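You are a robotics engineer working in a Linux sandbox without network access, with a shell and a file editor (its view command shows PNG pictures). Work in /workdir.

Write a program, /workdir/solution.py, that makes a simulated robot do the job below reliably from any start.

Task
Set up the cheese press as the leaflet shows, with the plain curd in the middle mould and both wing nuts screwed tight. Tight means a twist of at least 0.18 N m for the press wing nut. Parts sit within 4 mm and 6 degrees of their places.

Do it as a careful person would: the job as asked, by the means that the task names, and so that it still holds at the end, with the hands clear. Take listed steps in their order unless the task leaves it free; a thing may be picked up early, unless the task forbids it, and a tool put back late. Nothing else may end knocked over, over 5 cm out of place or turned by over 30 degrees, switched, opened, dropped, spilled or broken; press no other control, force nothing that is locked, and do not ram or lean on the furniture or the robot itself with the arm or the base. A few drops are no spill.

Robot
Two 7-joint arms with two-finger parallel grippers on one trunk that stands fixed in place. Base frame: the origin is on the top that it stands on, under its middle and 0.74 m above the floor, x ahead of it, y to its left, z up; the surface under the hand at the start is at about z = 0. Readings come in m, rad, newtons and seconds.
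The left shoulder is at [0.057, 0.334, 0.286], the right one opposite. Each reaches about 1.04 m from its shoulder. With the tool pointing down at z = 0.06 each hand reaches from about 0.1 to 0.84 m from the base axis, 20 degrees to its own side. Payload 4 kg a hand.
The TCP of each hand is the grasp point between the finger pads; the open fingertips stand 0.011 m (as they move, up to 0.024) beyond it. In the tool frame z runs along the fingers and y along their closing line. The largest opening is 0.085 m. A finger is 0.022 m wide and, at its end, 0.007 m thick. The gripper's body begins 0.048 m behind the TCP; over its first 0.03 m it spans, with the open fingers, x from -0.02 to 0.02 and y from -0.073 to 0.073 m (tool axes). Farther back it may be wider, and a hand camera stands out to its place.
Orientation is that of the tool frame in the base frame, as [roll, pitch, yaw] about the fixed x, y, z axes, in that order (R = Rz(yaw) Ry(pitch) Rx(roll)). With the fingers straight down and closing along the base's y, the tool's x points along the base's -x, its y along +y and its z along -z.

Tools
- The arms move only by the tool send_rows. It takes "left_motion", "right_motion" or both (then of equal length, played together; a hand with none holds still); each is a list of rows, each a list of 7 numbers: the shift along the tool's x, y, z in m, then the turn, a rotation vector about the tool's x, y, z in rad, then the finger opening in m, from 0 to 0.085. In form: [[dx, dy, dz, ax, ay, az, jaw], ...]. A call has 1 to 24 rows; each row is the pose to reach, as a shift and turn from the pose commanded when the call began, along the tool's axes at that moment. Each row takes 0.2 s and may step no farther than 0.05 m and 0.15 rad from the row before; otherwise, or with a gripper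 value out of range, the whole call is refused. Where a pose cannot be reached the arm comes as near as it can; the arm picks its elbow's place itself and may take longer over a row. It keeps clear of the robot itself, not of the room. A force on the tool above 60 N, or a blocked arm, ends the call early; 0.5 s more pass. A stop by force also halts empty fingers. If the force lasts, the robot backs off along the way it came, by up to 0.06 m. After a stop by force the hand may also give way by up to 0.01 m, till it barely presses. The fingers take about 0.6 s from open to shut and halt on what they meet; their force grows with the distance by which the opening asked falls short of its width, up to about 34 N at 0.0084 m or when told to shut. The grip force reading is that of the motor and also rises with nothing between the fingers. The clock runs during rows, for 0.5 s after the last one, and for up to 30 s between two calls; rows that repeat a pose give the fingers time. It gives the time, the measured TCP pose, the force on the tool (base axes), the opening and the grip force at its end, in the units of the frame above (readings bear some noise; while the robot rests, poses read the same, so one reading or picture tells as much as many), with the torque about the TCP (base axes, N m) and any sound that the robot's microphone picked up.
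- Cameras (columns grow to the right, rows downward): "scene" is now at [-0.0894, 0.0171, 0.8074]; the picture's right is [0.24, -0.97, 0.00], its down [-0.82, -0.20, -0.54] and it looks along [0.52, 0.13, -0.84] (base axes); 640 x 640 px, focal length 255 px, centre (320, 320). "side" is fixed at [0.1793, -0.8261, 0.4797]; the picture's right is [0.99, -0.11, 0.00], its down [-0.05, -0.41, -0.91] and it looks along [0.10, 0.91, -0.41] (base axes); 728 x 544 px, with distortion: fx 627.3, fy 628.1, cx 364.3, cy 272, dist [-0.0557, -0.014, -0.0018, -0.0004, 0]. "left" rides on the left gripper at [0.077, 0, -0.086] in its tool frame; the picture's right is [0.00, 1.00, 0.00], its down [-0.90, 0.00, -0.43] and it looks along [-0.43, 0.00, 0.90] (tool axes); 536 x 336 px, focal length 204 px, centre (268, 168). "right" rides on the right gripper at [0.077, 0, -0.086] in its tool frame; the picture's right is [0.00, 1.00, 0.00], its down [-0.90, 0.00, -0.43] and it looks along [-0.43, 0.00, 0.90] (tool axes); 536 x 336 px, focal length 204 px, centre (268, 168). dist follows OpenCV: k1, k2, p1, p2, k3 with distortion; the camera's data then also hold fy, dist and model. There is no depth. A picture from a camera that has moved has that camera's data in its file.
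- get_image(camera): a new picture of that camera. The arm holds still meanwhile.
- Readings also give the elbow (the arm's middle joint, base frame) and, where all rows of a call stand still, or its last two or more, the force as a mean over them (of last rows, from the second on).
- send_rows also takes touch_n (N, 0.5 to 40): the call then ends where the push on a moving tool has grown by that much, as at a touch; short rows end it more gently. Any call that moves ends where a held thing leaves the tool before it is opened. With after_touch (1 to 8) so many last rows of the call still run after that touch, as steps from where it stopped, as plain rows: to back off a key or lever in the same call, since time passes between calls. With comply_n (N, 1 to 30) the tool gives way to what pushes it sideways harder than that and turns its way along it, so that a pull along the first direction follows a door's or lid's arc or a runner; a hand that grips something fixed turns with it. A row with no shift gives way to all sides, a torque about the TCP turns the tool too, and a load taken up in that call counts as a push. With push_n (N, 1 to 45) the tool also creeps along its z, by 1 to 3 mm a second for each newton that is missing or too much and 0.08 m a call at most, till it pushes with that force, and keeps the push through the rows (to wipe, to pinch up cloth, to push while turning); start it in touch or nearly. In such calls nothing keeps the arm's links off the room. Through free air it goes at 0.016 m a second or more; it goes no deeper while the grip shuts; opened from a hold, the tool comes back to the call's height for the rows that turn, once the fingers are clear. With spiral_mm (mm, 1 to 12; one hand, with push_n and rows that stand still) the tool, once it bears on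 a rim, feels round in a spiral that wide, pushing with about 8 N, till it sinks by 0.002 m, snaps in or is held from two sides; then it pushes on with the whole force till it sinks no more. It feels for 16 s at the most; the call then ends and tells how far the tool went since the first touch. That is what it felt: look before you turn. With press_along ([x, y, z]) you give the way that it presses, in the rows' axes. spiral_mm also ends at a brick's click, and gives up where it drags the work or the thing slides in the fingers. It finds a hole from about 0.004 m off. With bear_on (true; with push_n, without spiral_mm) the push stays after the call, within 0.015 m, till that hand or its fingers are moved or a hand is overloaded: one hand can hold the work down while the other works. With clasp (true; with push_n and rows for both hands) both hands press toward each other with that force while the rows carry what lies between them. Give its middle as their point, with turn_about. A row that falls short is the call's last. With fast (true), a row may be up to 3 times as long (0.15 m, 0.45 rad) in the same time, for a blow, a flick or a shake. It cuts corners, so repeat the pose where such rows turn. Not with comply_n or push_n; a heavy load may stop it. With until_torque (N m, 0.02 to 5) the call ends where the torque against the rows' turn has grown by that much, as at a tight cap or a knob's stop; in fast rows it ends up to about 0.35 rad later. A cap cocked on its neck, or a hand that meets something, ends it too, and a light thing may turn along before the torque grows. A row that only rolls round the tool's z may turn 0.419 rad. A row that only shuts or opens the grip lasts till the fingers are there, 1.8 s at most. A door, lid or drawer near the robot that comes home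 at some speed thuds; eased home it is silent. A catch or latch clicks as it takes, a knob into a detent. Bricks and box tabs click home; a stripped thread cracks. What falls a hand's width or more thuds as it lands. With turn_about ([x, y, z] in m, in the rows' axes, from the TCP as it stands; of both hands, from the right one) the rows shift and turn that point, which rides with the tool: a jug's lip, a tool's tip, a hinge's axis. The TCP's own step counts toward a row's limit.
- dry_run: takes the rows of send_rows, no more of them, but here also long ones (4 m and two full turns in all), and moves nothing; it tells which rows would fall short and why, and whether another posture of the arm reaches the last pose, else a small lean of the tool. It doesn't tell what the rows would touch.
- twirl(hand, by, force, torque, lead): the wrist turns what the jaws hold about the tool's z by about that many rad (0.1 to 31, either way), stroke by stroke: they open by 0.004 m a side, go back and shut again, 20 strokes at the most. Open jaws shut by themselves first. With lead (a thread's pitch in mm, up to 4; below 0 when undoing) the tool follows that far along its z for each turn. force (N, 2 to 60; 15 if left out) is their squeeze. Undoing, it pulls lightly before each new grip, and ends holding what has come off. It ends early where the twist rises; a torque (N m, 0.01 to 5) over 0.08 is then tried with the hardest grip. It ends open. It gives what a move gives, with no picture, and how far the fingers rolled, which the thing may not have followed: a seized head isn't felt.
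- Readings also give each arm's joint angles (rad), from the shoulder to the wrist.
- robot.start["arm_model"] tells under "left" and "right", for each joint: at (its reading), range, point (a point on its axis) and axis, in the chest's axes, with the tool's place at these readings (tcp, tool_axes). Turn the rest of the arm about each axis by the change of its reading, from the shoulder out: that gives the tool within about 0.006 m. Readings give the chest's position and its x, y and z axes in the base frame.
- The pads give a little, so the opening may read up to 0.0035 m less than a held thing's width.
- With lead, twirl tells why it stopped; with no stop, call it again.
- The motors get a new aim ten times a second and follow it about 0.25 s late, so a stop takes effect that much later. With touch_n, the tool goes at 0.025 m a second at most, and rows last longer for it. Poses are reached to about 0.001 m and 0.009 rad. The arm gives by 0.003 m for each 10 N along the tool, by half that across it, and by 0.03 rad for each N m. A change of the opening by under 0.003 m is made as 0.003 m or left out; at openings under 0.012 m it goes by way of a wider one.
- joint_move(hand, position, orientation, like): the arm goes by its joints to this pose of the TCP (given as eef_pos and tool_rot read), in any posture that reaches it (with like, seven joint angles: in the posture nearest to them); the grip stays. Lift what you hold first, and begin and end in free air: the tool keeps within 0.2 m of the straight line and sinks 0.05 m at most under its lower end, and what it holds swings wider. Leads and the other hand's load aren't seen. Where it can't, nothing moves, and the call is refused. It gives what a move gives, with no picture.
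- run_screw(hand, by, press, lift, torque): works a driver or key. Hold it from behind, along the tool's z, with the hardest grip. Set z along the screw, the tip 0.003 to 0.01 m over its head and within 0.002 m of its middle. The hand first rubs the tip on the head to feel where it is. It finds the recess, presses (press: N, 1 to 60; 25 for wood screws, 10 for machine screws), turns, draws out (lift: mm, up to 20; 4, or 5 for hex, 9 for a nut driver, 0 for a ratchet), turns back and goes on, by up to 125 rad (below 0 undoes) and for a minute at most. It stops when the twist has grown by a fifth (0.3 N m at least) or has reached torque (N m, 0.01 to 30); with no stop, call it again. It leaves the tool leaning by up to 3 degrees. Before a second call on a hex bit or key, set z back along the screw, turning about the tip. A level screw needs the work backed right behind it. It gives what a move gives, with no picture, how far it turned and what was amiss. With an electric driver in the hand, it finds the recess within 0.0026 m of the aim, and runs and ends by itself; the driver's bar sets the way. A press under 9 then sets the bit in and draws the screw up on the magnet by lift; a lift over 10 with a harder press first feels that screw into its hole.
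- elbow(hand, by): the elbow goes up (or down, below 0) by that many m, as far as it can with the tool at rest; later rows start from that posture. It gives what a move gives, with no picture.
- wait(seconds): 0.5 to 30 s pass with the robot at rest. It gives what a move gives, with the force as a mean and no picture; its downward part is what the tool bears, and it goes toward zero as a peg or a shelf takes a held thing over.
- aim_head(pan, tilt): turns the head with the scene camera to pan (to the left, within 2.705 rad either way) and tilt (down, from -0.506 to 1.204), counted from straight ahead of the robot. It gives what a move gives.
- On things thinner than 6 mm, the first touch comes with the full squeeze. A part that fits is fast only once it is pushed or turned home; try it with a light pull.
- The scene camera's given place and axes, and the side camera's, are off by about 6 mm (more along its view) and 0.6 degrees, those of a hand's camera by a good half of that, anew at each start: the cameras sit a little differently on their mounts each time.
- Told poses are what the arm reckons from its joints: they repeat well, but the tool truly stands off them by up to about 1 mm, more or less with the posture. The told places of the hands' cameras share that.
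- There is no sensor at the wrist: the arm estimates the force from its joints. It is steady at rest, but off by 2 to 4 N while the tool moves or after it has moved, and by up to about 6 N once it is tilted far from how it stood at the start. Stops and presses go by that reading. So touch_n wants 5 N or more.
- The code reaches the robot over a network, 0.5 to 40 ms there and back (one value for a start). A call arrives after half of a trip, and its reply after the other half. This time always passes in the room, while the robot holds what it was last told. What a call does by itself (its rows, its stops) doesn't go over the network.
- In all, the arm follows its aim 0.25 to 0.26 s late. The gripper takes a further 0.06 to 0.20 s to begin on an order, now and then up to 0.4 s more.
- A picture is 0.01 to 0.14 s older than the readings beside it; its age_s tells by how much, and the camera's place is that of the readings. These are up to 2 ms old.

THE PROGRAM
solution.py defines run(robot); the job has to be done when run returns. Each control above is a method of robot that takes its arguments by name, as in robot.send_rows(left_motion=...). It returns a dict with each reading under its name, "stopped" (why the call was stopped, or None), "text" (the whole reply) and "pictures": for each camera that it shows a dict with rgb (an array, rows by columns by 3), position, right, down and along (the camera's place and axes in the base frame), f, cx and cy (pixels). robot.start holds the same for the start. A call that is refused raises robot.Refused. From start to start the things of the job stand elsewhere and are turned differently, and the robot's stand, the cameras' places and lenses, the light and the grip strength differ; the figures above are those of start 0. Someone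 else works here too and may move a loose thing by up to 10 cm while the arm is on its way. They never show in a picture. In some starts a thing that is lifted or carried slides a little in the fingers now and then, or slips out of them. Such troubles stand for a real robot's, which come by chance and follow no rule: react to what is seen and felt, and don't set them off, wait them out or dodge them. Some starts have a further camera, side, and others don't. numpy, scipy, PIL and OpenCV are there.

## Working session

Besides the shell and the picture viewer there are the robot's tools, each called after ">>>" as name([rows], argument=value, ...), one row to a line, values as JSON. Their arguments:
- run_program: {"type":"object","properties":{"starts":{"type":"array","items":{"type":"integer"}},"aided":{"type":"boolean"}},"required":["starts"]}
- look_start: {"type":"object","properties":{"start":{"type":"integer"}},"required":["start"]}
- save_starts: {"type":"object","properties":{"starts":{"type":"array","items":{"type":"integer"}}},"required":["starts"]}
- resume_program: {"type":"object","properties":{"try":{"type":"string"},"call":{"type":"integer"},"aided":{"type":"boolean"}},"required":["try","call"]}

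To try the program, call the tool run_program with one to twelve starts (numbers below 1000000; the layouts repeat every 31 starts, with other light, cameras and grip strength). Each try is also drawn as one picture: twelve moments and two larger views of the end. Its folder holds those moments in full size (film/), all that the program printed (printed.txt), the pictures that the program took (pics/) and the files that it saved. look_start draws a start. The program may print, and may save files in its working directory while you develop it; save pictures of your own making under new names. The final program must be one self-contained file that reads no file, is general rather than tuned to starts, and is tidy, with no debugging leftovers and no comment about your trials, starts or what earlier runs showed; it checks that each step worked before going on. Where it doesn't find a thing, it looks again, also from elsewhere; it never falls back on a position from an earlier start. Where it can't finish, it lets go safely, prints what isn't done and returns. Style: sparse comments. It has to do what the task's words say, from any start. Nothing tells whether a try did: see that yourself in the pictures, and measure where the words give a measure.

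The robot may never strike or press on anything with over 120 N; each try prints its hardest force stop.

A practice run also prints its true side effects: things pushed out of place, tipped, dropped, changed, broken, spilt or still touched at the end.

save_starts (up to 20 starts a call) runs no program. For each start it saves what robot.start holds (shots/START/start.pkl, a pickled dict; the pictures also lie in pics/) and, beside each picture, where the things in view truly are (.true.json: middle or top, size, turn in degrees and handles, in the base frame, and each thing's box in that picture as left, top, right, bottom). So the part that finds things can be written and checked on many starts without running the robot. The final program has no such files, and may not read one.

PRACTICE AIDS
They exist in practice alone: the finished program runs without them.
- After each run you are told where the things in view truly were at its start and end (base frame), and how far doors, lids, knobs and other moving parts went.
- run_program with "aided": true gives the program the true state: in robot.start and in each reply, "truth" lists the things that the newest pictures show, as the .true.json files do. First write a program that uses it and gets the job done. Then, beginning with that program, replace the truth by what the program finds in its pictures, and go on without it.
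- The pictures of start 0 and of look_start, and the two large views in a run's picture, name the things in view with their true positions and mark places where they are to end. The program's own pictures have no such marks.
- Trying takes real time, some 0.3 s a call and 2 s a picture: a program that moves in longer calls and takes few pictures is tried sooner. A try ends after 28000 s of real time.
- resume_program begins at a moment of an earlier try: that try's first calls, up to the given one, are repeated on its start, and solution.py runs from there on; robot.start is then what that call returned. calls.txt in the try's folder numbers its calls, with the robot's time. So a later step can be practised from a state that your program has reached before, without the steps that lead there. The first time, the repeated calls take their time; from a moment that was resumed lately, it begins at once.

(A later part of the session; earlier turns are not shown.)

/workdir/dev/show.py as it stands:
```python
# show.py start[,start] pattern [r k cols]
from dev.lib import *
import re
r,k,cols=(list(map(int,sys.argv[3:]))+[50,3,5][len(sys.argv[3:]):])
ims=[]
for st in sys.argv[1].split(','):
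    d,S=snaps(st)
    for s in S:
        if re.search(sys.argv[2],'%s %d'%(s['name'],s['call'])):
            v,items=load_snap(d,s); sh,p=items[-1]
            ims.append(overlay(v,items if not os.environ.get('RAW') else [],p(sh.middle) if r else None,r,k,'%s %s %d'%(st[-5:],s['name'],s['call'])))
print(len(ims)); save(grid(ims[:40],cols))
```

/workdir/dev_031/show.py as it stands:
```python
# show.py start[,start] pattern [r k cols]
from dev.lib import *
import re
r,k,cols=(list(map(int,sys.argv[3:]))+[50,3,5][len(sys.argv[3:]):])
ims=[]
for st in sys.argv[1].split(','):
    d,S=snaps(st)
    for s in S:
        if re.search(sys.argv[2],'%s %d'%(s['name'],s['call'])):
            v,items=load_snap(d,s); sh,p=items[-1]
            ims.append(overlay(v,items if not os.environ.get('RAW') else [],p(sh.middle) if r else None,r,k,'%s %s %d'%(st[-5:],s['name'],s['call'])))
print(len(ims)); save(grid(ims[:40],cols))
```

>>> run_program(starts=[2031,2039,2043,1034,2028,2029,2033,2035,2036,2037,2038,2041])

```text
start 2031: the program ran to its end; ended at 1533 s after 1171 calls; force stops 0; side effects: none; picture: runs/034_start2031/film.png
truly, at the start (base frame, m): cheese press foot middle [0.38, 0.0, 0.088], turned -90.0 degrees; whey pan middle [0.496, 0.373, 0.014], turned -89.0 degrees; draining plate middle [0.405, 0.29, 0.016], turned -90.0 degrees; cheese mould middle [0.493, -0.155, 0.03], turned 81.0 degrees; chilli curd middle [0.415, -0.295, 0.021], turned -90.0 degrees; cheese follower middle [0.335, -0.21, 0.024], turned -90.0 degrees; cheese mould middle [0.495, -0.295, 0.03], turned -90.0 degrees; plain curd middle [0.403, -0.384, 0.021], turned -8.0 degrees; cheese follower middle [0.323, -0.335, 0.024], turned 176.0 degrees; cheese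 mould middle [0.495, -0.38, 0.03], turned -90.0 degrees; herb curd middle [0.415, -0.21, 0.021], turned -90.0 degrees; cheese follower middle [0.308, -0.409, 0.024], turned -34.0 degrees; wooden press bar middle [0.312, 0.27, 0.025], turned -90.0 degrees; red press bar middle [0.252, 0.27, 0.022], turned -90.0 degrees; press spring middle [0.178, 0.054, 0.012], turned 11.0 degrees; brass press washer middle [0.255, -0.196, 0.017], turned -90.0 degrees
truly, at the end (base frame, m): cheese press foot middle [0.38, 0.0, 0.088], turned -90.0 degrees; whey pan middle [0.381, 0.0, 0.037], turned -90.0 degrees; draining plate middle [0.381, -0.002, 0.044], turned -90.0 degrees; cheese mould middle [0.382, 0.063, 0.069], turned 110.0 degrees; chilli curd middle [0.382, 0.063, 0.064], turned -79.0 degrees; cheese follower middle [0.382, 0.063, 0.093], turned -90.0 degrees; cheese mould middle [0.381, -0.069, 0.069], turned -56.0 degrees; plain curd middle [0.382, -0.003, 0.065], turned 26.0 degrees; cheese follower middle [0.382, -0.003, 0.094], turned -139.0 degrees; cheese mould middle [0.381, -0.003, 0.069], turned -16.0 degrees; herb curd middle [0.382, -0.07, 0.065], turned -89.0 degrees; cheese follower middle [0.382, -0.068, 0.094], turned -19.0 degrees; wooden press bar middle [0.38, 0.0, 0.118], turned -90.0 degrees; red press bar middle [0.38, 0.0, 0.153], turned -90.0 degrees; press spring middle [0.379, 0.128, 0.134], turned -10.0 degrees; brass press washer middle [0.38, 0.128, 0.155], turned -61.0 degrees

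start 2039: the program ran to its end; ended at 4868 s after 2674 calls; force stops 0; side effects: none; picture: runs/034_start2039/film.png
truly, at the start (base frame, m): cheese press foot middle [0.38, 0.1, 0.088], turned -90.0 degrees; whey pan middle [0.495, 0.375, 0.014], turned -90.0 degrees; draining plate middle [0.405, 0.39, 0.016], turned -90.0 degrees; cheese mould middle [0.491, -0.072, 0.03], turned -97.0 degrees; chilli curd middle [0.371, -0.262, 0.021], turned -158.0 degrees; cheese follower middle [0.497, 0.016, 0.024], turned 8.0 degrees; cheese mould middle [0.486, -0.204, 0.03], turned -162.0 degrees; plain curd middle [0.394, -0.337, 0.019], turned -92.0 degrees; cheese follower middle [0.33, -0.337, 0.022], turned -71.0 degrees; cheese mould middle [0.526, -0.333, 0.027], turned 136.0 degrees; herb curd middle [0.4, -0.105, 0.021], turned -125.0 degrees; cheese follower middle [0.128, -0.145, 0.016], turned 154.0 degrees; wooden press bar middle [0.312, 0.37, 0.025], turned -90.0 degrees; red press bar middle [0.252, 0.37, 0.022], turned -90.0 degrees; press spring middle [0.151, 0.076, 0.012], turned 78.0 degrees; brass press washer middle [0.255, -0.096, 0.017], turned -90.0 degrees
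truly, at the end (base frame, m): cheese press foot middle [0.38, 0.1, 0.088], turned -90.0 degrees; whey pan middle [0.381, 0.101, 0.038], turned -90.0 degrees; draining plate middle [0.382, 0.102, 0.044], turned -90.0 degrees; cheese mould middle [0.382, 0.168, 0.07], turned -111.0 degrees; chilli curd middle [0.381, 0.168, 0.065], turned -148.0 degrees; cheese follower middle [0.382, 0.168, 0.094], turned 23.0 degrees; cheese mould middle [0.383, 0.101, 0.07], turned -133.0 degrees; plain curd middle [0.382, 0.099, 0.064], turned -11.0 degrees; cheese follower middle [0.393, 0.042, 0.068], turned -45.0 degrees; cheese mould middle [0.247, 0.024, 0.03], turned -38.0 degrees; herb curd middle [0.343, 0.042, 0.054], turned -99.0 degrees; cheese follower middle [0.383, 0.1, 0.093], turned -179.0 degrees; wooden press bar middle [0.312, 0.37, 0.025], turned -90.0 degrees; red press bar middle [0.252, 0.37, 0.022], turned -90.0 degrees; press spring middle [0.151, 0.076, 0.012], turned 78.0 degrees; brass press washer middle [0.255, -0.096, 0.017], turned -90.0 degrees
Not finished: the follower and the parts after it are not in place

start 2043: the program ran to its end; ended at 2141 s after 1446 calls; force stops 0; side effects: none; picture: runs/034_start2043/film.png
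truly, at the start (base frame, m): cheese press foot middle [0.38, -0.05, 0.088], turned -90.0 degrees; whey pan middle [0.495, 0.225, 0.014], turned -90.0 degrees; draining plate middle [0.405, 0.24, 0.016], turned -90.0 degrees; cheese mould middle [0.5, -0.243, 0.03], turned -90.0 degrees; chilli curd middle [0.387, -0.354, 0.021], turned 120.0 degrees; cheese follower middle [0.351, -0.271, 0.024], turned 0.0 degrees; cheese mould middle [0.495, -0.345, 0.03], turned -90.0 degrees; plain curd middle [0.401, -0.484, 0.02], turned 94.0 degrees; cheese follower middle [0.172, -0.343, 0.016], turned 27.0 degrees; cheese mould middle [0.495, -0.43, 0.03], turned -90.0 degrees; herb curd middle [0.415, -0.26, 0.021], turned -90.0 degrees; cheese follower middle [0.335, -0.43, 0.024], turned -90.0 degrees; wooden press bar middle [0.312, 0.22, 0.025], turned -90.0 degrees; red press bar middle [0.252, 0.22, 0.022], turned -90.0 degrees; press spring middle [0.204, -0.029, 0.008], turned 89.0 degrees; brass press washer middle [0.255, -0.246, 0.017], turned -90.0 degrees
truly, at the end (base frame, m): cheese press foot middle [0.38, -0.05, 0.088], turned -90.0 degrees; whey pan middle [0.38, -0.05, 0.037], turned -90.0 degrees; draining plate middle [0.381, -0.049, 0.043], turned -90.0 degrees; cheese mould middle [0.38, 0.016, 0.069], turned -60.0 degrees; chilli curd middle [0.379, 0.016, 0.065], turned 145.0 degrees; cheese follower middle [0.379, 0.016, 0.093], turned 30.0 degrees; cheese mould middle [0.38, -0.049, 0.069], turned -45.0 degrees; plain curd middle [0.381, -0.05, 0.064], turned -162.0 degrees; cheese follower middle [0.379, -0.049, 0.093], turned 57.0 degrees; cheese mould middle [0.381, -0.115, 0.069], turned -45.0 degrees; herb curd middle [0.381,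 -0.114, 0.064], turned -78.0 degrees; cheese follower middle [0.381, -0.115, 0.093], turned -30.0 degrees; wooden press bar middle [0.38, -0.05, 0.116], turned -90.0 degrees; red press bar middle [0.38, -0.05, 0.151], turned -90.0 degrees; press spring middle [0.38, -0.177, 0.135], turned -98.0 degrees; brass press washer middle [0.38, 0.078, 0.158], turned -60.0 degrees

start 1034: the program ran to its end; ended at 1684 s after 1236 calls; force stops 0; side effects: none; picture: runs/034_start1034/film.png
truly, at the start (base frame, m): cheese press foot middle [0.38, 0.0, 0.088], turned -90.0 degrees; whey pan middle [0.495, 0.275, 0.014], turned -90.0 degrees; draining plate middle [0.405, 0.29, 0.016], turned -90.0 degrees; cheese mould middle [0.495, -0.21, 0.03], turned -90.0 degrees; chilli curd middle [0.415, -0.295, 0.021], turned -90.0 degrees; cheese follower middle [0.491, -0.108, 0.024], turned -31.0 degrees; cheese mould middle [0.514, -0.3, 0.03], turned 86.0 degrees; plain curd middle [0.415, -0.38, 0.021], turned -90.0 degrees; cheese follower middle [0.164, -0.13, 0.016], turned 119.0 degrees; cheese mould middle [0.495, -0.38, 0.03], turned -90.0 degrees; herb curd middle [0.415, -0.21, 0.021], turned -90.0 degrees; cheese follower middle [0.33, -0.239, 0.024], turned 149.0 degrees; wooden press bar middle [0.312, 0.27, 0.025], turned -90.0 degrees; red press bar middle [0.252, 0.27, 0.022], turned -90.0 degrees; press spring middle [0.205, 0.012, 0.012], turned 85.0 degrees; brass press washer middle [0.255, -0.196, 0.017], turned -90.0 degrees
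truly, at the end (base frame, m): cheese press foot middle [0.38, 0.0, 0.088], turned -90.0 degrees; whey pan middle [0.38, 0.0, 0.037], turned -90.0 degrees; draining plate middle [0.381, 0.001, 0.044], turned -90.0 degrees; cheese mould middle [0.382, 0.067, 0.069], turned -60.0 degrees; chilli curd middle [0.382, 0.067, 0.065], turned -81.0 degrees; cheese follower middle [0.382, 0.067, 0.094], turned 0.0 degrees; cheese mould middle [0.381, -0.065, 0.069], turned 108.0 degrees; plain curd middle [0.383, 0.0, 0.064], turned -65.0 degrees; cheese follower middle [0.381, -0.065, 0.093], turned 150.0 degrees; cheese mould middle [0.381, 0.0, 0.069], turned -30.0 degrees; herb curd middle [0.382, -0.067, 0.064], turned -89.0 degrees; cheese follower middle [0.382, 0.001, 0.093], turned 179.0 degrees; wooden press bar middle [0.381, 0.001, 0.116], turned -90.0 degrees; red press bar middle [0.381, 0.001, 0.151], turned -90.0 degrees; press spring middle [0.38, -0.127, 0.135], turned 37.0 degrees; brass press washer middle [0.381, 0.128, 0.158], turned -60.0 degrees

start 2028: the program ran to its end; ended at 4078 s after 1845 calls; force stops 0; side effects: none; picture: runs/034_start2028/film.png
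truly, at the start (base frame, m): cheese press foot middle [0.38, 0.0, 0.088], turned -90.0 degrees; whey pan middle [0.495, 0.275, 0.014], turned -90.0 degrees; draining plate middle [0.402, 0.361, 0.016], turned 96.0 degrees; cheese mould middle [0.495, -0.21, 0.03], turned -90.0 degrees; chilli curd middle [0.428, -0.281, 0.021], turned -103.0 degrees; cheese follower middle [0.503, -0.054, 0.024], turned 81.0 degrees; cheese mould middle [0.495, -0.295, 0.03], turned -90.0 degrees; plain curd middle [0.406, -0.4, 0.021], turned 36.0 degrees; cheese follower middle [0.33, -0.282, 0.024], turned 135.0 degrees; cheese mould middle [0.5, -0.438, 0.028], turned -4.0 degrees; herb curd middle [0.387, -0.211, 0.021], turned -100.0 degrees; cheese follower middle [0.335, -0.38, 0.024], turned -90.0 degrees; wooden press bar middle [0.312, 0.27, 0.025], turned -90.0 degrees; red press bar middle [0.252, 0.27, 0.022], turned -90.0 degrees; press spring middle [0.231, 0.079, 0.02], turned 142.0 degrees; brass press washer middle [0.255, -0.196, 0.017], turned -90.0 degrees
truly, at the end (base frame, m): cheese press foot middle [0.374, 0.002, 0.088], turned -87.0 degrees; whey pan middle [0.387, -0.015, 0.038], turned -106.0 degrees; draining plate middle [0.402, 0.361, 0.016], turned 96.0 degrees; cheese mould middle [0.495, -0.21, 0.03], turned -90.0 degrees; chilli curd middle [0.428, -0.281, 0.021], turned -103.0 degrees; cheese follower middle [0.503, -0.054, 0.024], turned 81.0 degrees; cheese mould middle [0.495, -0.295, 0.03], turned -90.0 degrees; plain curd middle [0.406, -0.4, 0.021], turned 36.0 degrees; cheese follower middle [0.33, -0.282, 0.024], turned 135.0 degrees; cheese mould middle [0.5, -0.438, 0.028], turned -4.0 degrees; herb curd middle [0.387, -0.211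, 0.021], turned -100.0 degrees; cheese follower middle [0.335, -0.38, 0.024], turned -90.0 degrees; wooden press bar middle [0.307, 0.27, 0.025], turned -93.0 degrees; red press bar middle [0.252, 0.27, 0.022], turned -90.0 degrees; press spring middle [0.231, 0.079, 0.02], turned 142.0 degrees; brass press washer middle [0.255, -0.196, 0.017], turned -90.0 degrees
Not finished: the whey pan and the parts after it are not in place

start 2029: the program ran to its end; ended at 1670 s after 1178 calls; force stops 0; side effects: none; picture: runs/034_start2029/film.png
truly, at the start (base frame, m): cheese press foot middle [0.38, 0.0, 0.088], turned -90.0 degrees; whey pan middle [0.495, 0.275, 0.014], turned -90.0 degrees; draining plate middle [0.405, 0.29, 0.016], turned -90.0 degrees; cheese mould middle [0.495, -0.21, 0.03], turned -90.0 degrees; chilli curd middle [0.415, -0.295, 0.021], turned -90.0 degrees; cheese follower middle [0.335, -0.21, 0.024], turned -90.0 degrees; cheese mould middle [0.495, -0.295, 0.03], turned -90.0 degrees; plain curd middle [0.408, -0.406, 0.021], turned 7.0 degrees; cheese follower middle [0.335, -0.295, 0.024], turned -90.0 degrees; cheese mould middle [0.507, -0.447, 0.026], turned 50.0 degrees; herb curd middle [0.415, -0.21, 0.021], turned -90.0 degrees; cheese follower middle [0.284, -0.114, 0.024], turned 115.0 degrees; wooden press bar middle [0.312, 0.27, 0.025], turned -90.0 degrees; red press bar middle [0.252, 0.27, 0.022], turned -90.0 degrees; press spring middle [0.23, -0.09, 0.02], turned -179.0 degrees; brass press washer middle [0.255, -0.196, 0.017], turned -90.0 degrees
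truly, at the end (base frame, m): cheese press foot middle [0.38, 0.0, 0.088], turned -90.0 degrees; whey pan middle [0.38, -0.001, 0.037], turned -90.0 degrees; draining plate middle [0.379, -0.001, 0.043], turned -90.0 degrees; cheese mould middle [0.379, 0.066, 0.069], turned -61.0 degrees; chilli curd middle [0.378, 0.066, 0.065], turned -56.0 degrees; cheese follower middle [0.379, -0.001, 0.093], turned -60.0 degrees; cheese mould middle [0.379, -0.001, 0.069], turned -46.0 degrees; plain curd middle [0.379, 0.0, 0.064], turned 49.0 degrees; cheese follower middle [0.379, -0.066, 0.093], turned -60.0 degrees; cheese mould middle [0.378, -0.067, 0.069], turned 95.0 degrees; herb curd middle [0.377, -0.067, 0.064], turned -78.0 degrees; cheese follower middle [0.379, 0.066, 0.094], turned 146.0 degrees; wooden press bar middle [0.381, 0.0, 0.116], turned -90.0 degrees; red press bar middle [0.381, 0.0, 0.151], turned -90.0 degrees; press spring middle [0.381, 0.127, 0.136], turned -102.0 degrees; brass press washer middle [0.381, 0.128, 0.158], turned -60.0 degrees

start 2033: the program ran to its end; ended at 1655 s after 1235 calls; force stops 0; side effects: none; picture: runs/034_start2033/film.png
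truly, at the start (base frame, m): cheese press foot middle [0.38, 0.05, 0.088], turned -90.0 degrees; whey pan middle [0.495, 0.325, 0.014], turned -90.0 degrees; draining plate middle [0.397, 0.378, 0.016], turned -86.0 degrees; cheese mould middle [0.495, -0.16, 0.03], turned -90.0 degrees; chilli curd middle [0.415, -0.245, 0.021], turned -90.0 degrees; cheese follower middle [0.354, -0.163, 0.024], turned -24.0 degrees; cheese mould middle [0.495, -0.245, 0.03], turned -90.0 degrees; plain curd middle [0.389, -0.36, 0.021], turned -177.0 degrees; cheese follower middle [0.335, -0.245, 0.024], turned -90.0 degrees; cheese mould middle [0.512, -0.315, 0.03], turned 177.0 degrees; herb curd middle [0.479, 0.028, 0.021], turned -83.0 degrees; cheese follower middle [0.322, -0.333, 0.024], turned 123.0 degrees; wooden press bar middle [0.312, 0.32, 0.025], turned -90.0 degrees; red press bar middle [0.252, 0.32, 0.022], turned -90.0 degrees; press spring middle [0.202, -0.043, 0.012], turned -121.0 degrees; brass press washer middle [0.255, -0.146, 0.017], turned -90.0 degrees
truly, at the end (base frame, m): cheese press foot middle [0.381, 0.05, 0.088], turned -90.0 degrees; whey pan middle [0.382, 0.05, 0.037], turned -90.0 degrees; draining plate middle [0.383, 0.052, 0.043], turned -90.0 degrees; cheese mould middle [0.383, 0.118, 0.069], turned -60.0 degrees; chilli curd middle [0.382, 0.119, 0.065], turned -79.0 degrees; cheese follower middle [0.383, 0.119, 0.094], turned 7.0 degrees; cheese mould middle [0.383, 0.052, 0.069], turned -60.0 degrees; plain curd middle [0.382, 0.053, 0.064], turned -152.0 degrees; cheese follower middle [0.383, 0.053, 0.093], turned -60.0 degrees; cheese mould middle [0.383, -0.014, 0.069], turned -153.0 degrees; herb curd middle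 [0.383, -0.014, 0.064], turned -79.0 degrees; cheese follower middle [0.384, -0.014, 0.093], turned 153.0 degrees; wooden press bar middle [0.381, 0.05, 0.116], turned -90.0 degrees; red press bar middle [0.382, 0.05, 0.151], turned -90.0 degrees; press spring middle [0.382, -0.078, 0.135], turned 129.0 degrees; brass press washer middle [0.382, 0.178, 0.158], turned -67.0 degrees

start 2035: the program ran to its end; ended at 1636 s after 1170 calls; force stops 0; side effects: none; picture: runs/034_start2035/film.png
truly, at the start (base frame, m): cheese press foot middle [0.38, -0.05, 0.088], turned -90.0 degrees; whey pan middle [0.495, 0.225, 0.014], turned -90.0 degrees; draining plate middle [0.405, 0.24, 0.016], turned -90.0 degrees; cheese mould middle [0.488, -0.233, 0.03], turned -17.0 degrees; chilli curd middle [0.415, -0.345, 0.021], turned -90.0 degrees; cheese follower middle [0.335, -0.26, 0.024], turned -90.0 degrees; cheese mould middle [0.495, -0.345, 0.03], turned -90.0 degrees; plain curd middle [0.415, -0.43, 0.021], turned -90.0 degrees; cheese follower middle [0.337, -0.366, 0.024], turned -170.0 degrees; cheese mould middle [0.495, -0.43, 0.03], turned -90.0 degrees; herb curd middle [0.397, -0.273, 0.021], turned -92.0 degrees; cheese follower middle [0.324, -0.45, 0.024], turned -103.0 degrees; wooden press bar middle [0.298, 0.181, 0.025], turned -90.0 degrees; red press bar middle [0.252, 0.22, 0.022], turned -90.0 degrees; press spring middle [0.156, 0.006, 0.012], turned 21.0 degrees; brass press washer middle [0.255, -0.246, 0.017], turned -90.0 degrees
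truly, at the end (base frame, m): cheese press foot middle [0.379, -0.05, 0.088], turned -90.0 degrees; whey pan middle [0.38, -0.05, 0.037], turned -90.0 degrees; draining plate middle [0.38, -0.051, 0.043], turned -90.0 degrees; cheese mould middle [0.38, 0.015, 0.069], turned 13.0 degrees; chilli curd middle [0.379, 0.015, 0.065], turned -56.0 degrees; cheese follower middle [0.38, 0.015, 0.094], turned -60.0 degrees; cheese mould middle [0.38, -0.05, 0.069], turned -44.0 degrees; plain curd middle [0.379, -0.05, 0.064], turned -41.0 degrees; cheese follower middle [0.38, -0.051, 0.093], turned -125.0 degrees; cheese mould middle [0.381, -0.118, 0.069], turned -45.0 degrees; herb curd middle [0.383, -0.118, 0.064], turned -82.0 degrees; cheese follower middle [0.381, -0.118, 0.093], turned -73.0 degrees; wooden press bar middle [0.38, -0.05, 0.116], turned -90.0 degrees; red press bar middle [0.38, -0.05, 0.151], turned -90.0 degrees; press spring middle [0.38, -0.179, 0.135], turned -25.0 degrees; brass press washer middle [0.38, 0.077, 0.158], turned -60.0 degrees

start 2036: the program ran to its end; ended at 1566 s after 1195 calls; force stops 0; side effects: none; picture: runs/034_start2036/film.png
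truly, at the start (base frame, m): cheese press foot middle [0.38, 0.0, 0.088], turned -90.0 degrees; whey pan middle [0.495, 0.275, 0.014], turned -90.0 degrees; draining plate middle [0.405, 0.29, 0.016], turned -90.0 degrees; cheese mould middle [0.482, -0.175, 0.03], turned -79.0 degrees; chilli curd middle [0.419, -0.321, 0.021], turned -55.0 degrees; cheese follower middle [0.348, -0.229, 0.024], turned -102.0 degrees; cheese mould middle [0.495, -0.295, 0.03], turned -90.0 degrees; plain curd middle [0.392, -0.422, 0.021], turned 161.0 degrees; cheese follower middle [0.108, -0.185, 0.016], turned 87.0 degrees; cheese mould middle [0.498, -0.402, 0.03], turned -75.0 degrees; herb curd middle [0.486, 0.005, 0.021], turned 58.0 degrees; cheese follower middle [0.254, -0.44, 0.021], turned 76.0 degrees; wooden press bar middle [0.312, 0.27, 0.025], turned -90.0 degrees; red press bar middle [0.252, 0.27, 0.022], turned -90.0 degrees; press spring middle [0.258, -0.071, 0.02], turned 80.0 degrees; brass press washer middle [0.255, -0.196, 0.017], turned -90.0 degrees
truly, at the end (base frame, m): cheese press foot middle [0.38, 0.0, 0.088], turned -90.0 degrees; whey pan middle [0.38, -0.001, 0.037], turned -90.0 degrees; draining plate middle [0.38, 0.0, 0.043], turned -90.0 degrees; cheese mould middle [0.38, 0.066, 0.069], turned -49.0 degrees; chilli curd middle [0.379, 0.067, 0.065], turned -26.0 degrees; cheese follower middle [0.381, 0.066, 0.093], turned -75.0 degrees; cheese mould middle [0.381, 0.0, 0.069], turned -45.0 degrees; plain curd middle [0.382, 0.001, 0.064], turned -153.0 degrees; cheese follower middle [0.381, 0.0, 0.093], turned 132.0 degrees; cheese mould middle [0.38, -0.066, 0.069], turned -30.0 degrees; herb curd middle [0.379, -0.066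, 0.064], turned 54.0 degrees; cheese follower middle [0.38, -0.065, 0.093], turned 151.0 degrees; wooden press bar middle [0.381, 0.0, 0.116], turned -90.0 degrees; red press bar middle [0.38, 0.0, 0.151], turned -90.0 degrees; press spring middle [0.38, -0.128, 0.135], turned 73.0 degrees; brass press washer middle [0.38, 0.128, 0.158], turned -60.0 degrees

start 2037: the program ran to its end; ended at 1700 s after 1206 calls; force stops 0; side effects: none; picture: runs/034_start2037/film.png
truly, at the start (base frame, m): cheese press foot middle [0.38, 0.1, 0.088], turned -90.0 degrees; whey pan middle [0.495, 0.375, 0.014], turned -90.0 degrees; draining plate middle [0.405, 0.39, 0.016], turned -90.0 degrees; cheese mould middle [0.487, -0.097, 0.03], turned -41.0 degrees; chilli curd middle [0.415, -0.195, 0.021], turned -90.0 degrees; cheese follower middle [0.335, -0.11, 0.024], turned -90.0 degrees; cheese mould middle [0.495, -0.195, 0.03], turned -90.0 degrees; plain curd middle [0.404, -0.264, 0.021], turned 53.0 degrees; cheese follower middle [0.318, -0.213, 0.024], turned -166.0 degrees; cheese mould middle [0.495, -0.28, 0.03], turned -90.0 degrees; herb curd middle [0.415, -0.11, 0.021], turned -90.0 degrees; cheese follower middle [0.335, -0.28, 0.024], turned -90.0 degrees; wooden press bar middle [0.312, 0.37, 0.025], turned -90.0 degrees; red press bar middle [0.252, 0.37, 0.022], turned -90.0 degrees; press spring middle [0.148, 0.093, 0.012], turned -119.0 degrees; brass press washer middle [0.255, -0.096, 0.017], turned -90.0 degrees
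truly, at the end (base frame, m): cheese press foot middle [0.38, 0.1, 0.088], turned -90.0 degrees; whey pan middle [0.38, 0.1, 0.038], turned -90.0 degrees; draining plate middle [0.38, 0.101, 0.044], turned -90.0 degrees; cheese mould middle [0.379, 0.168, 0.069], turned -55.0 degrees; chilli curd middle [0.38, 0.167, 0.065], turned -80.0 degrees; cheese follower middle [0.378, 0.167, 0.094], turned -61.0 degrees; cheese mould middle [0.379, 0.101, 0.069], turned -61.0 degrees; plain curd middle [0.381, 0.101, 0.065], turned 74.0 degrees; cheese follower middle [0.378, 0.101, 0.094], turned -135.0 degrees; cheese mould middle [0.38, 0.035, 0.069], turned -58.0 degrees; herb curd middle [0.381, 0.034, 0.064], turned -90.0 degrees; cheese follower middle [0.381, 0.035, 0.093], turned -46.0 degrees; wooden press bar middle [0.38, 0.1, 0.117], turned -90.0 degrees; red press bar middle [0.379, 0.1, 0.152], turned -90.0 degrees; press spring middle [0.38, -0.028, 0.135], turned -156.0 degrees; brass press washer middle [0.38, 0.228, 0.159], turned -45.0 degrees

start 2038: the program ran to its end; ended at 1637 s after 1205 calls; force stops 0; side effects: none; picture: runs/034_start2038/film.png
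truly, at the start (base frame, m): cheese press foot middle [0.33, 0.1, 0.088], turned -90.0 degrees; whey pan middle [0.445, 0.375, 0.014], turned -90.0 degrees; draining plate middle [0.355, 0.39, 0.016], turned -90.0 degrees; cheese mould middle [0.449, 0.076, 0.03], turned 167.0 degrees; chilli curd middle [0.365, -0.195, 0.021], turned -90.0 degrees; cheese follower middle [0.304, -0.104, 0.024], turned -105.0 degrees; cheese mould middle [0.445, -0.195, 0.03], turned -90.0 degrees; plain curd middle [0.31, -0.344, 0.017], turned 85.0 degrees; cheese follower middle [0.266, -0.181, 0.024], turned 176.0 degrees; cheese mould middle [0.461, -0.303, 0.03], turned -162.0 degrees; herb curd middle [0.432, -0.034, 0.021], turned -148.0 degrees; cheese follower middle [0.371, -0.291, 0.024], turned 99.0 degrees; wooden press bar middle [0.262, 0.37, 0.025], turned -90.0 degrees; red press bar middle [0.202, 0.37, 0.022], turned -90.0 degrees; press spring middle [0.184, 0.118, 0.02], turned 142.0 degrees; brass press washer middle [0.205, -0.096, 0.017], turned -90.0 degrees
truly, at the end (base frame, m): cheese press foot middle [0.33, 0.1, 0.088], turned -90.0 degrees; whey pan middle [0.33, 0.1, 0.037], turned -90.0 degrees; draining plate middle [0.33, 0.102, 0.043], turned -90.0 degrees; cheese mould middle [0.33, 0.036, 0.069], turned 149.0 degrees; chilli curd middle [0.33, 0.168, 0.065], turned -80.0 degrees; cheese follower middle [0.329, 0.168, 0.093], turned -89.0 degrees; cheese mould middle [0.33, 0.168, 0.069], turned -46.0 degrees; plain curd middle [0.332, 0.103, 0.064], turned 101.0 degrees; cheese follower middle [0.331, 0.103, 0.093], turned -168.0 degrees; cheese mould middle [0.33, 0.102, 0.069], turned -118.0 degrees; herb curd middle [0.329, 0.036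, 0.064], turned -144.0 degrees; cheese follower middle [0.329, 0.037, 0.093], turned 144.0 degrees; wooden press bar middle [0.331, 0.1, 0.116], turned -90.0 degrees; red press bar middle [0.331, 0.101, 0.151], turned -90.0 degrees; press spring middle [0.331, 0.228, 0.136], turned -172.0 degrees; brass press washer middle [0.331, 0.227, 0.158], turned -30.0 degrees

start 2041: the program ran to its end; ended at 1478 s after 1081 calls; force stops 0; side effects: none; picture: runs/034_start2041/film.png
truly, at the start (base frame, m): cheese press foot middle [0.38, 0.0, 0.088], turned -90.0 degrees; whey pan middle [0.495, 0.275, 0.014], turned -90.0 degrees; draining plate middle [0.405, 0.29, 0.016], turned -90.0 degrees; cheese mould middle [0.495, -0.21, 0.03], turned -90.0 degrees; chilli curd middle [0.359, -0.28, 0.021], turned -87.0 degrees; cheese follower middle [0.494, -0.074, 0.024], turned 130.0 degrees; cheese mould middle [0.495, -0.295, 0.03], turned -90.0 degrees; plain curd middle [0.404, -0.372, 0.021], turned 135.0 degrees; cheese follower middle [0.15, -0.212, 0.016], turned -55.0 degrees; cheese mould middle [0.495, -0.38, 0.03], turned -90.0 degrees; herb curd middle [0.365, -0.218, 0.021], turned -73.0 degrees; cheese follower middle [0.308, -0.42, 0.024], turned -157.0 degrees; wooden press bar middle [0.312, 0.27, 0.025], turned -90.0 degrees; red press bar middle [0.252, 0.27, 0.022], turned -90.0 degrees; press spring middle [0.239, 0.053, 0.02], turned -136.0 degrees; brass press washer middle [0.255, -0.196, 0.017], turned -90.0 degrees
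truly, at the end (base frame, m): cheese press foot middle [0.38, 0.0, 0.088], turned -90.0 degrees; whey pan middle [0.381, 0.0, 0.037], turned -90.0 degrees; draining plate middle [0.381, 0.002, 0.043], turned -90.0 degrees; cheese mould middle [0.381, 0.068, 0.069], turned -61.0 degrees; chilli curd middle [0.382, 0.068, 0.065], turned -73.0 degrees; cheese follower middle [0.38, 0.068, 0.094], turned 131.0 degrees; cheese mould middle [0.381, 0.002, 0.069], turned -45.0 degrees; plain curd middle [0.382, 0.003, 0.064], turned 161.0 degrees; cheese follower middle [0.38, 0.002, 0.093], turned -25.0 degrees; cheese mould middle [0.381, -0.064, 0.069], turned -45.0 degrees; herb curd middle [0.381, -0.063, 0.064], turned -75.0 degrees; cheese follower middle [0.381, -0.064, 0.093], turned -97.0 degrees; wooden press bar middle [0.38, 0.0, 0.116], turned -90.0 degrees; red press bar middle [0.38, 0.0, 0.151], turned -90.0 degrees; press spring middle [0.381, 0.127, 0.136], turned -111.0 degrees; brass press washer middle [0.381, 0.128, 0.158], turned -60.0 degrees
```

```bash
cd /workdir && cat tr; ./sh 2028 "== whey" 45
```

```text
#!/bin/bash
# tr RUN starts: troubles
r=$1; shift
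for s in "$@"; do echo "--- $s"; grep -E "TROUBLE|SOUND|short|caught|spiral|pressed|dry |Error" runs/${r}_start$s/log.txt | sed -E 's/\[\(0.*//; s/stopped in //; s/; the commanded.*//' | cut -c1-130; done
 42 == whey pan [ 0. 0. 24.]
 45 plan left cost 10.0 lean 15 [0.49 0.26 0.03] [0.76 1.9 0.52 1.49]
 51 seen whey pan 0.84 moved [ 0.56 -0.08 -1.4 ] z 7.7 tilt 0.8
 58 grip 61.9 [-0.07 -0.28 -0.23] F 22.4 jaw 53.0
 71 stop stopped in row 2 (left hand): the held thing left the tool [-0.7 1.6 -0.2] [-0.09 -0.27 0.06]
 79 placed [ 0.05 1.23 42.27] yaw 0.14 tilt 0.9 judge 0.20
 79 TROUBLE the whey pan does not sit right 
 150 TROUBLE no whey pan is in sight 
 232 TROUBLE no whey pan is in sight 
 304 TROUBLE no whey pan is in sight 
 386 TROUBLE no whey pan is in sight 
 458 TROUBLE no whey pan is in sight 
 540 TROUBLE no whey pan is in sight 
 612 TROUBLE no whey pan is in sight 
 694 TROUBLE no whey pan is in sight 
 766 TROUBLE no whey pan is in sight 
 848 TROUBLE no whey pan is in sight 
 920 TROUBLE no whey pan is in sight 
1002 TROUBLE no whey pan is in sight 
1074 TROUBLE no whey pan is in sight 
1156 TROUBLE no whey pan is in sight 
1228 TROUBLE no whey pan is in sight 
1310 TROUBLE no whey pan is in sight 
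1382 TROUBLE no whey pan is in sight 
1464 TROUBLE no whey pan is in sight 
1536 TROUBLE no whey pan is in sight 
1618 TROUBLE no whey pan is in sight 
1690 TROUBLE no whey pan is in sight 
1772 TROUBLE no whey pan is in sight 
1844 TROUBLE no whey pan is in sight 
1845 end t 4078.0
```

```bash
cd /workdir && grep -nE "TROUBLE|== |SOUND" runs/034_start2039/log.txt | cut -c1-130 | head -50; ./lg 2031 "== tighten" 200 150 | grep -E "stroke|nut" | awk 'NR%1==0' | cut -c1-110 | tail -32
```

```text
4:  41 == whey pan [ 0.  0. 24.]
16:  84 == draining plate [0. 0. 4.]
28: 127 == mould [66.  0. 12.]
40: 167 == mould [ 0.  0. 12.]
57: 230 == mould [-66.   0.  12.]
74: 289   TROUBLE the mould does not sit right [(0.0853, 0.0), (0.0853, 0.0)]
93: 358 == chilli curd [0. 0. 4.]
106: 402 == plain curd [0. 0. 4.]
110: 413   TROUBLE the plain curd lies otherwise than it seemed [(0.0853, 0.1), (0.0853, 0.1)]
125: 468 == herb curd [0. 0. 4.]
138: 513 == follower [ 0.  0. 30.]
150: 555 == follower [ 0.  0. 30.]
166: 605   TROUBLE stopped in row 3 (left hand): it sank and bears again, or is held from two sides; the commanded pose is now the
182: 655   TROUBLE stopped in row 3 (left hand): it sank and bears again, or is held from two sides; the commanded pose is now the
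198: 707   TROUBLE stopped in row 3 (left hand): it sank and bears again, or is held from two sides; the commanded pose is now the
218: 769   TROUBLE stopped in row 3 (left hand): it sank and bears again, or is held from two sides; the commanded pose is now the
236: 823   TROUBLE stopped in row 3 (left hand): it sank and bears again, or is held from two sides; the commanded pose is now the
243: 842   TROUBLE the follower is out of reach this way [(0.0853, 0.0), (0.0853, 0.0)]
256: 895 == follower [ 0.  0. 30.]
271: 945   TROUBLE stopped in row 3 (right hand): it sank and bears again, or is held from two sides; the commanded pose is now th
276: 961   TROUBLE the follower lies otherwise than it seemed [(0.0853, 0.0), (0.0853, 0.0)]
306:1064   TROUBLE the follower does not go in [(0.0196, 30.9), (0.0853, 0.0)]
324:1129   TROUBLE the follower does not sit right [(0.0853, 0.0), (0.0853, 0.0)]
328:1205   TROUBLE no follower is in sight [(0.0853, 0.1), (0.0853, 0.1)]
331:1287   TROUBLE no follower is in sight [(0.0853, 0.0), (0.0853, 0.0)]
334:1359   TROUBLE no follower is in sight [(0.0853, 0.0), (0.0853, 0.1)]
337:1441   TROUBLE no follower is in sight [(0.0853, 0.1), (0.0853, 0.0)]
340:1513   TROUBLE no follower is in sight [(0.0853, 0.0), (0.0853, 0.1)]
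343:1595   TROUBLE no follower is in sight [(0.0853, 0.0), (0.0853, 0.1)]
346:1667   TROUBLE no follower is in sight [(0.0853, 0.0), (0.0853, 0.0)]
349:1749   TROUBLE no follower is in sight [(0.0853, 0.2), (0.0853, 0.0)]
352:1821   TROUBLE no follower is in sight [(0.0853, 0.1), (0.0853, 0.1)]
355:1903   TROUBLE no follower is in sight [(0.0853, 0.0), (0.0853, 0.0)]
358:1975   TROUBLE no follower is in sight [(0.0853, 0.1), (0.0853, 0.0)]
361:2057   TROUBLE no follower is in sight [(0.0853, 0.1), (0.0853, 0.0)]
364:2129   TROUBLE no follower is in sight [(0.0853, 0.2), (0.0853, 0.2)]
367:2211   TROUBLE no follower is in sight [(0.0853, 0.0), (0.0853, 0.0)]
370:2283   TROUBLE no follower is in sight [(0.0853, 0.1), (0.0853, 0.2)]
373:2365   TROUBLE no follower is in sight [(0.0853, 0.1), (0.0853, 0.1)]
376:2437   TROUBLE no follower is in sight [(0.0853, 0.1), (0.0853, 0.2)]
379:2519   TROUBLE no follower is in sight [(0.0853, 0.0), (0.0853, 0.0)]
382:2591   TROUBLE no follower is in sight [(0.0853, 0.0), (0.0853, 0.0)]
385:2673   TROUBLE no follower is in sight [(0.0853, 0.2), (0.0853, 0.0)]
 971   nut [-0.11  0.02  0.34] z 158.4 yaw 0 judge 0.56
 980     stroke False 3.88 total 1.2 twist 0.00 w 15.6 [ 0.39  0.2  -0.48] [ 0.2  2.3 -0.3] q7 1.57
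 986     stroke False 3.14 total 2.2 twist 0.00 w 15.6 [-0.21  0.2  -0.18] [0.1 0.3 0.7] q7 2.28
 992     stroke False 3.14 total 3.2 twist 0.00 w 15.6 [ 0.29  0.6  -0.38] [ 0.7 -1.5 -2. ] q7 2.41
 998     stroke False 3.15 total 4.2 twist 0.00 w 15.6 [-0.11  0.1  -0.38] [-0.3  0.1 -0.5] q7 2.44
1004     stroke False 3.14 total 5.2 twist 0.00 w 15.6 [-0.11  0.3  -0.88] [0.1 1.5 0. ] q7 2.46
1010     stroke False 3.15 total 6.2 twist 0.00 w 15.6 [ 0.09  0.5  -0.28] [ 2.   1.5 -0.6] q7 2.49
1016     stroke False 3.14 total 7.2 twist 0.00 w 14.4 [-0.41 -0.4  -0.68] [-2.2  0.8 -1. ] q7 2.51
1022     stroke False 3.14 total 8.2 twist 0.00 w 14.4 [ 0.39  0.2  -0.28] [ 0.1  1.6 -0.7] q7 2.54
1036   nut [ 0.29  0.18 -1.55] z 155.6 yaw 0 judge 0.41
1047     stroke True 0.55 total 0.2 twist 0.16 w 15.6 [ 0.14  0.05 -0.28] [ 2.5 -0.9 -0.1] q7 1.73
1051     stroke False 0.05 total 0.2 twist 0.28 w 15.6 [ 0.14  0.05 -0.28] [ 3.2 -0.5 -1.2] q7 1.68
1055     stroke False 0.05 total 0.2 twist 0.35 w 15.6 [ 0.14  0.05 -0.28] [ 2.5 -0.6  0.1] q7 1.64
1067   nut [ 0.44 -0.44  1.74] z 153.8 yaw 22 judge 0.52
1076     stroke False 3.53 total 1.1 twist 0.00 w 15.6 [ 0.07  0.02 -0.68] [-0.2 -0.8 -1.3] q7 1.36
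1082     stroke False 3.14 total 2.1 twist 0.00 w 15.6 [ 0.07  0.22 -0.58] [ 0.3 -0.1 -4. ] q7 2.11
1088     stroke False 3.14 total 3.1 twist 0.00 w 15.6 [-0.43  0.02 -0.38] [-0.4 -0.1 -0.7] q7 2.29
1094     stroke False 3.14 total 4.1 twist 0.00 w 15.6 [-0.23  0.32 -0.28] [-0.1 -0.3 -1.7] q7 2.35
1100     stroke False 3.15 total 5.1 twist 0.00 w 14.4 [-0.63 -0.58 -0.38] [-4.   0.3 -0.3] q7 2.44
1108     stroke True 1.08 total 5.5 twist -0.06 w 14.4 [-0.23  0.22 -0.08] [ 1.5 -0.4 -2. ] q7 0.81
1112     stroke True 0.45 total 5.6 twist 0.05 w 14.8 [-0.23  0.32 -0.08] [0.7 0.1 0. ] q7 1.19
1116     stroke True 0.00 total 5.6 twist 0.24 w 14.8 [-0.23  0.42 -0.08] [-1.1  0.3 -0.8] q7 1.20
1120     stroke True 0.02 total 5.6 twist 0.28 w 15.2 [-0.03  0.22 -0.08] [ 0.1 -1.4 -1. ] q7 1.21
1124     stroke True 0.00 total 5.6 twist 0.28 w 15.2 [-0.03  0.22 -0.08] [ 0.7 -1.6 -0.7] q7 1.21
1128     stroke True 0.00 total 5.6 twist 0.25 w 15.2 [-0.03  0.22 -0.08] [-0.3  0.1 -0.4] q7 1.21
1132     stroke True 0.00 total 5.6 twist 0.16 w 15.2 [-0.03  0.32 -0.08] [ 0.1 -0.7 -2.2] q7 1.21
1136     stroke True 0.00 total 5.6 twist 0.32 w 15.2 [-0.03  0.32 -0.08] [ 0.5 -0.3 -0.7] q7 1.21
1150   nut [ 0.18  0.15 -0.29] z 155.9 yaw 0 judge 0.43
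1161     stroke True 0.81 total 0.3 twist 0.23 w 14.4 [ 0.45 -1.43  2.92] [ 2.3  0.6 -0.3] q7 0.98
1165     stroke False 0.04 total 0.3 twist 0.35 w 14.4 [ 0.35 -1.43  2.92] [ 1.2 -0.5 -0.2] q7 0.94
```

```bash
cd /workdir && ./lg 2031 "== wooden" 200 170 | grep -vE "steady|settle|there|stroke" | cut -c1-150 | head -90; ./py dev/show.py 2031 '^nut|placed washer|placed red' 60 2 8
```

```text
 580 == wooden bar [  0.    0.  101.5]
 581   plan right cost 2.8 lean 15 [0.31 0.29 0.04] [0.98 1.27 0.7  0.24]
 588   seen wooden bar 1.01 moved [-0.45  1.68  1.21] z 18.4 tilt 0.1
 595   grip 30.0 [ 0.2  -0.12  0.13] F 29.7 jaw 21.0
 606   in hand 0.92 0.92 [-0.34 -0.23  0.42  0.03] [-0.3  -0.19  0.55  0.03] w 30.0
 606   seat [ 0.58  0.25 -1.08] 0.06 support [0.67 0.6  0.75]
 614   enter False [ 0.12  0.5  51.13] depth 59.0 release 0.0 [ 2.6 -1.2  2.2]
 618   down [0.32 0.8  1.33] [ 0.8 -0.4  2.2]
 626   placed [1.02 0.98 0.77] yaw 0.06 tilt 0.3 judge 0.84
 626 == spring [128.    0.  115.5]
 628   dry left hand would fall short: row 9, 10 (row 9: joint 4 at its end (1 is at the shoulder); short by 0.016 m and 0.489 rad; another posture of
 629   plan left cost 1.7 lean 20 [0.19 0.06 0.03] [0.68 2.22 0.44 2.04]
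 635   seen spring 0.68 moved [-0.88 -0.47 -0.62] z -1.1 tilt 0.0
 636   dry left hand would fall short: row 2, 3, 4, 5, 6, 7 (row 2: joint 4 at its end (1 is at the shoulder); short by 0.006 m and 0.576 rad; another
 636   TROUBLE the spring is out of reach this way [(0.0852, 0.0), (0.0852, 0.0)]
 643   plan right cost 2.1 lean 20 [0.19 0.05 0.03] [0.76 1.95 0.58 1.9 ]
 649   seen spring 0.66 moved [ 0.8   1.62 -1.05] z -1.1 tilt 0.0
 656   grip 16.0 [0.1  0.38 0.16] F 23.1 jaw 7.5
 667   in hand 0.44 0.47 [ 0.6  -0.02  0.4  -1.11] [ 0.44 -0.02  8.28 -8.35] w 16.0
 667   seat [ 0.62  0.48 -0.44] 0.00 support [0.63 0.53 0.22]
 670   enter False [ 0.15  0.26 37.16] depth 45.0 release 0.0 [2.  0.8 0.7]
 674   down [ 0.15  0.46 -1.74] [ 2.6 -0.7  4.4]
 682   placed [0.01 0.35 0.3 ] yaw 0.00 tilt 0.1 judge 0.62
 682 == spring [-128.     0.   115.5]
 683   plan right cost 1.9 lean 20 [ 0.18 -0.06  0.03] [0.7  2.18 0.54 2.18]
 690   seen spring 0.65 moved [-0.43  1.56 -0.2 ] z -0.7 tilt 0.0
 697   grip 16.8 [ 0.29  0.53 -0.15] F 25.5 jaw 7.5
 708   in hand 0.46 0.50 [ 0.14  0.11  0.08 -1.7 ] [-4.5   0.06  8.33 -1.34] w 16.8
 708   seat [ 1.22  0.14 -0.48] 0.00 support [0.56 0.48 0.21]
 710   enter False [-0.25  0.75 36.8 ] depth 45.0 release 0.0 [ 1.4 -0.1  1.7]
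 714   down [ 0.45 -0.05 -2.9 ] [ 1.8 -0.5  3.7]
 722   placed [ 0.03 -0.77 -0.72] yaw 0.00 tilt 0.2 judge 0.46
 722 == red bar [  0.    0.  139.5]
 723   plan right cost 2.6 lean 15 [0.25 0.29 0.04] [0.94 1.37 0.64 0.1 ]
 730   seen red bar 0.92 moved [-0.74  1.65  0.28] z 17.6 tilt 0.3
 737   grip 24.1 [ 0.66 -0.53  0.73] F 24.2 jaw 15.0
 749   in hand 0.92 0.92 [-0.17 -0.15  0.3   0.46] [ 0.42 -0.14 -1.   -0.46] w 24.1
 749   seat [ 0.83  0.26 -1.2 ] 0.08 support [0.73 0.55 0.69]
 757   enter False [-0.05 -0.67 12.79] depth 21.0 release 0.0 [ 1.1  1.8 -2.3]
 759   down [-0.25  0.13  0.69] [ 0.9 -1.3  0.4]
 767   placed [0.4  0.1  1.03] yaw 0.13 tilt 0.2 judge 0.78
 767 == washer [128.    0.  147.5]
 769   plan left cost 2.0 lean 0 [ 0.26 -0.2   0.04] [ 0.91  1.41  0.9  -1.5 ]
 775   seen washer 0.75 moved [-1.83 -1.44  0.68] z 16.4 tilt 0.1
 782   grip 24.1 [-0.25  0.4  -0.23] F 24.6 jaw 15.0
 793   in hand 0.76 0.75 [-0.38 -0.32  0.05  0.92] [-2.52 -0.11  3.28 -1.5 ] w 24.1
 793   seat [-0.01 -0.89 -0.02] -0.00 support [0.52 0.53 0.24]
 797   enter True [ 0.1  -0.22 13.22] depth 13.0 release 3.0 [ 1.  -0.7 -0.3]
 809   in hand 0.77 0.77 [-0.02 -0.11  0.02 -0.18] [ 3.31 -0.05 -5.38  3.65] w 24.1
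 809   seat [-0.11 -0.71  0.07] -0.00 support [0.53 0.56 0.28]
 813   enter False [-0.15  0.12  5.11] depth 13.0 release 3.0 [-0.2 -1.3  1. ]
 814   down [0.05 0.02 2.91] [-0.2 -0.8 -0.6]
 822   placed [ 0.29 -0.3   1.4 ] yaw -0.00 tilt 0.1 judge 0.65
 822 == washer [-128.     0.   147.5]
 823   plan left cost 2.5 lean 0 [ 0.26 -0.26  0.04] [ 1.01  1.15  1.04 -1.46]
 829   seen washer 0.78 moved [-1.84 -1.53 -0.39] z 16.1 tilt 0.1
 836   grip 24.1 [ 0.8  -0.7  -0.23] F 24.4 jaw 15.0
 847   in hand 0.80 0.80 [ 0.23 -0.18  0.17  1.44] [-1.32 -0.12  2.8  -1.28] w 24.1
 847   seat [-0.08 -0.89  0.18] -0.00 support [0.58 0.55 0.18]
 849   enter False [-0.66  0.03  4.29] depth 13.0 release 3.0 [ 0.1 -0.6 -0.5]
 849   down [-0.66  0.03  4.29] [ 0.1 -0.6 -0.5]
 857   placed [0.02 0.6  1.29] yaw -0.00 tilt 0.2 judge 0.67
 857 == wing nut [128.    0.  151.5]
 858   plan left cost 2.7 lean 0 [0.11 0.03 0.03] [ 0.63  2.32  0.39 -1.8 ]
 864   seen wing nut 0.60 moved [0.03 0.78 1.6 ] z 1.0 tilt 0.0
 871   grip 15.6 [-0.63  0.06  0.39] F 27.9 jaw 6.0
 882   in hand 0.37 0.39 [ 0.17 -0.1  -0.33 -2.5 ] [-6.4   0.07  6.6   3.32] w 15.6
 882   seat [-0.29 -0.55 -0.08] 0.00 support [0.65 0.56 0.31]
 885   on rod True [-0.01 -0.1  -1.24]
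 886   turned [ 0.69  2.4  -1.84] [-0.1 -0.1  3.6] 1.121 0.0156
 888   pulled True [0. 0. 0.] [ 0.  -0.2 -1.6]
 896   nut [ 0.05  0.33 -0.97] z 157.6 yaw 0 judge 0.47
 896 == wing nut [-128.     0.   151.5]
 898   shift cost 13.5 ('right', array([-2., -7., 14.]), '0', array([ 0.44, -0.26,  0.03]), '68')
 904   seen wing nut 0.35 moved [0.42 2.13 0.54] z 9.8 tilt 97.5
 905   shift cost 22.9 ('right', array([-2., -6., 15.]), '0', array([ 0.44, -0.26,  0.03]), '68')
 913   grip 38.0 [ 0.08 -0.14  0.13] F 29.8 jaw 30.0
 922   set down [ 0.43 -0.25  0.02]
 923   plan right cost 2.4 lean 0 [ 0.43 -0.25  0.04] [0.67 2.07 0.54 0.39]
 930   seen wing nut 0.53 moved [-1.79  0.13 -2.44] z 7.1 tilt 0.0
 937   grip 15.6 [ 0.22  0.17 -0.28] F 22.8 jaw 6.0
 948   in hand 0.35 0.32 [0.62 0.02 0.28 0.79] [-2.53  0.05  5.08  0.07] w 15.6
 948   seat [0.66 0.2  0.03] -0.00 support [0.55 0.48 0.3 ]
 952   on rod True [ 0.46  0.42 -2.61]
 953   turned [-0.84 -0.28 -3.31] [ 1.7 -0.9  3.2] -0.456 0.0156
 955   pulled True [0. 0. 0.] [ 2.5 -0.8 -0.4]
 963   nut [ 0.26  0.15 -0.23] z 157.0 yaw -2 judge 0.52
 963 == tighten
 971   nut [-0.11  0.02  0.34] z 158.4 yaw 0 judge 0.56
1036   nut [ 0.29  0.18 -1.55] z 155.6 yaw 0 judge 0.41
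18
```

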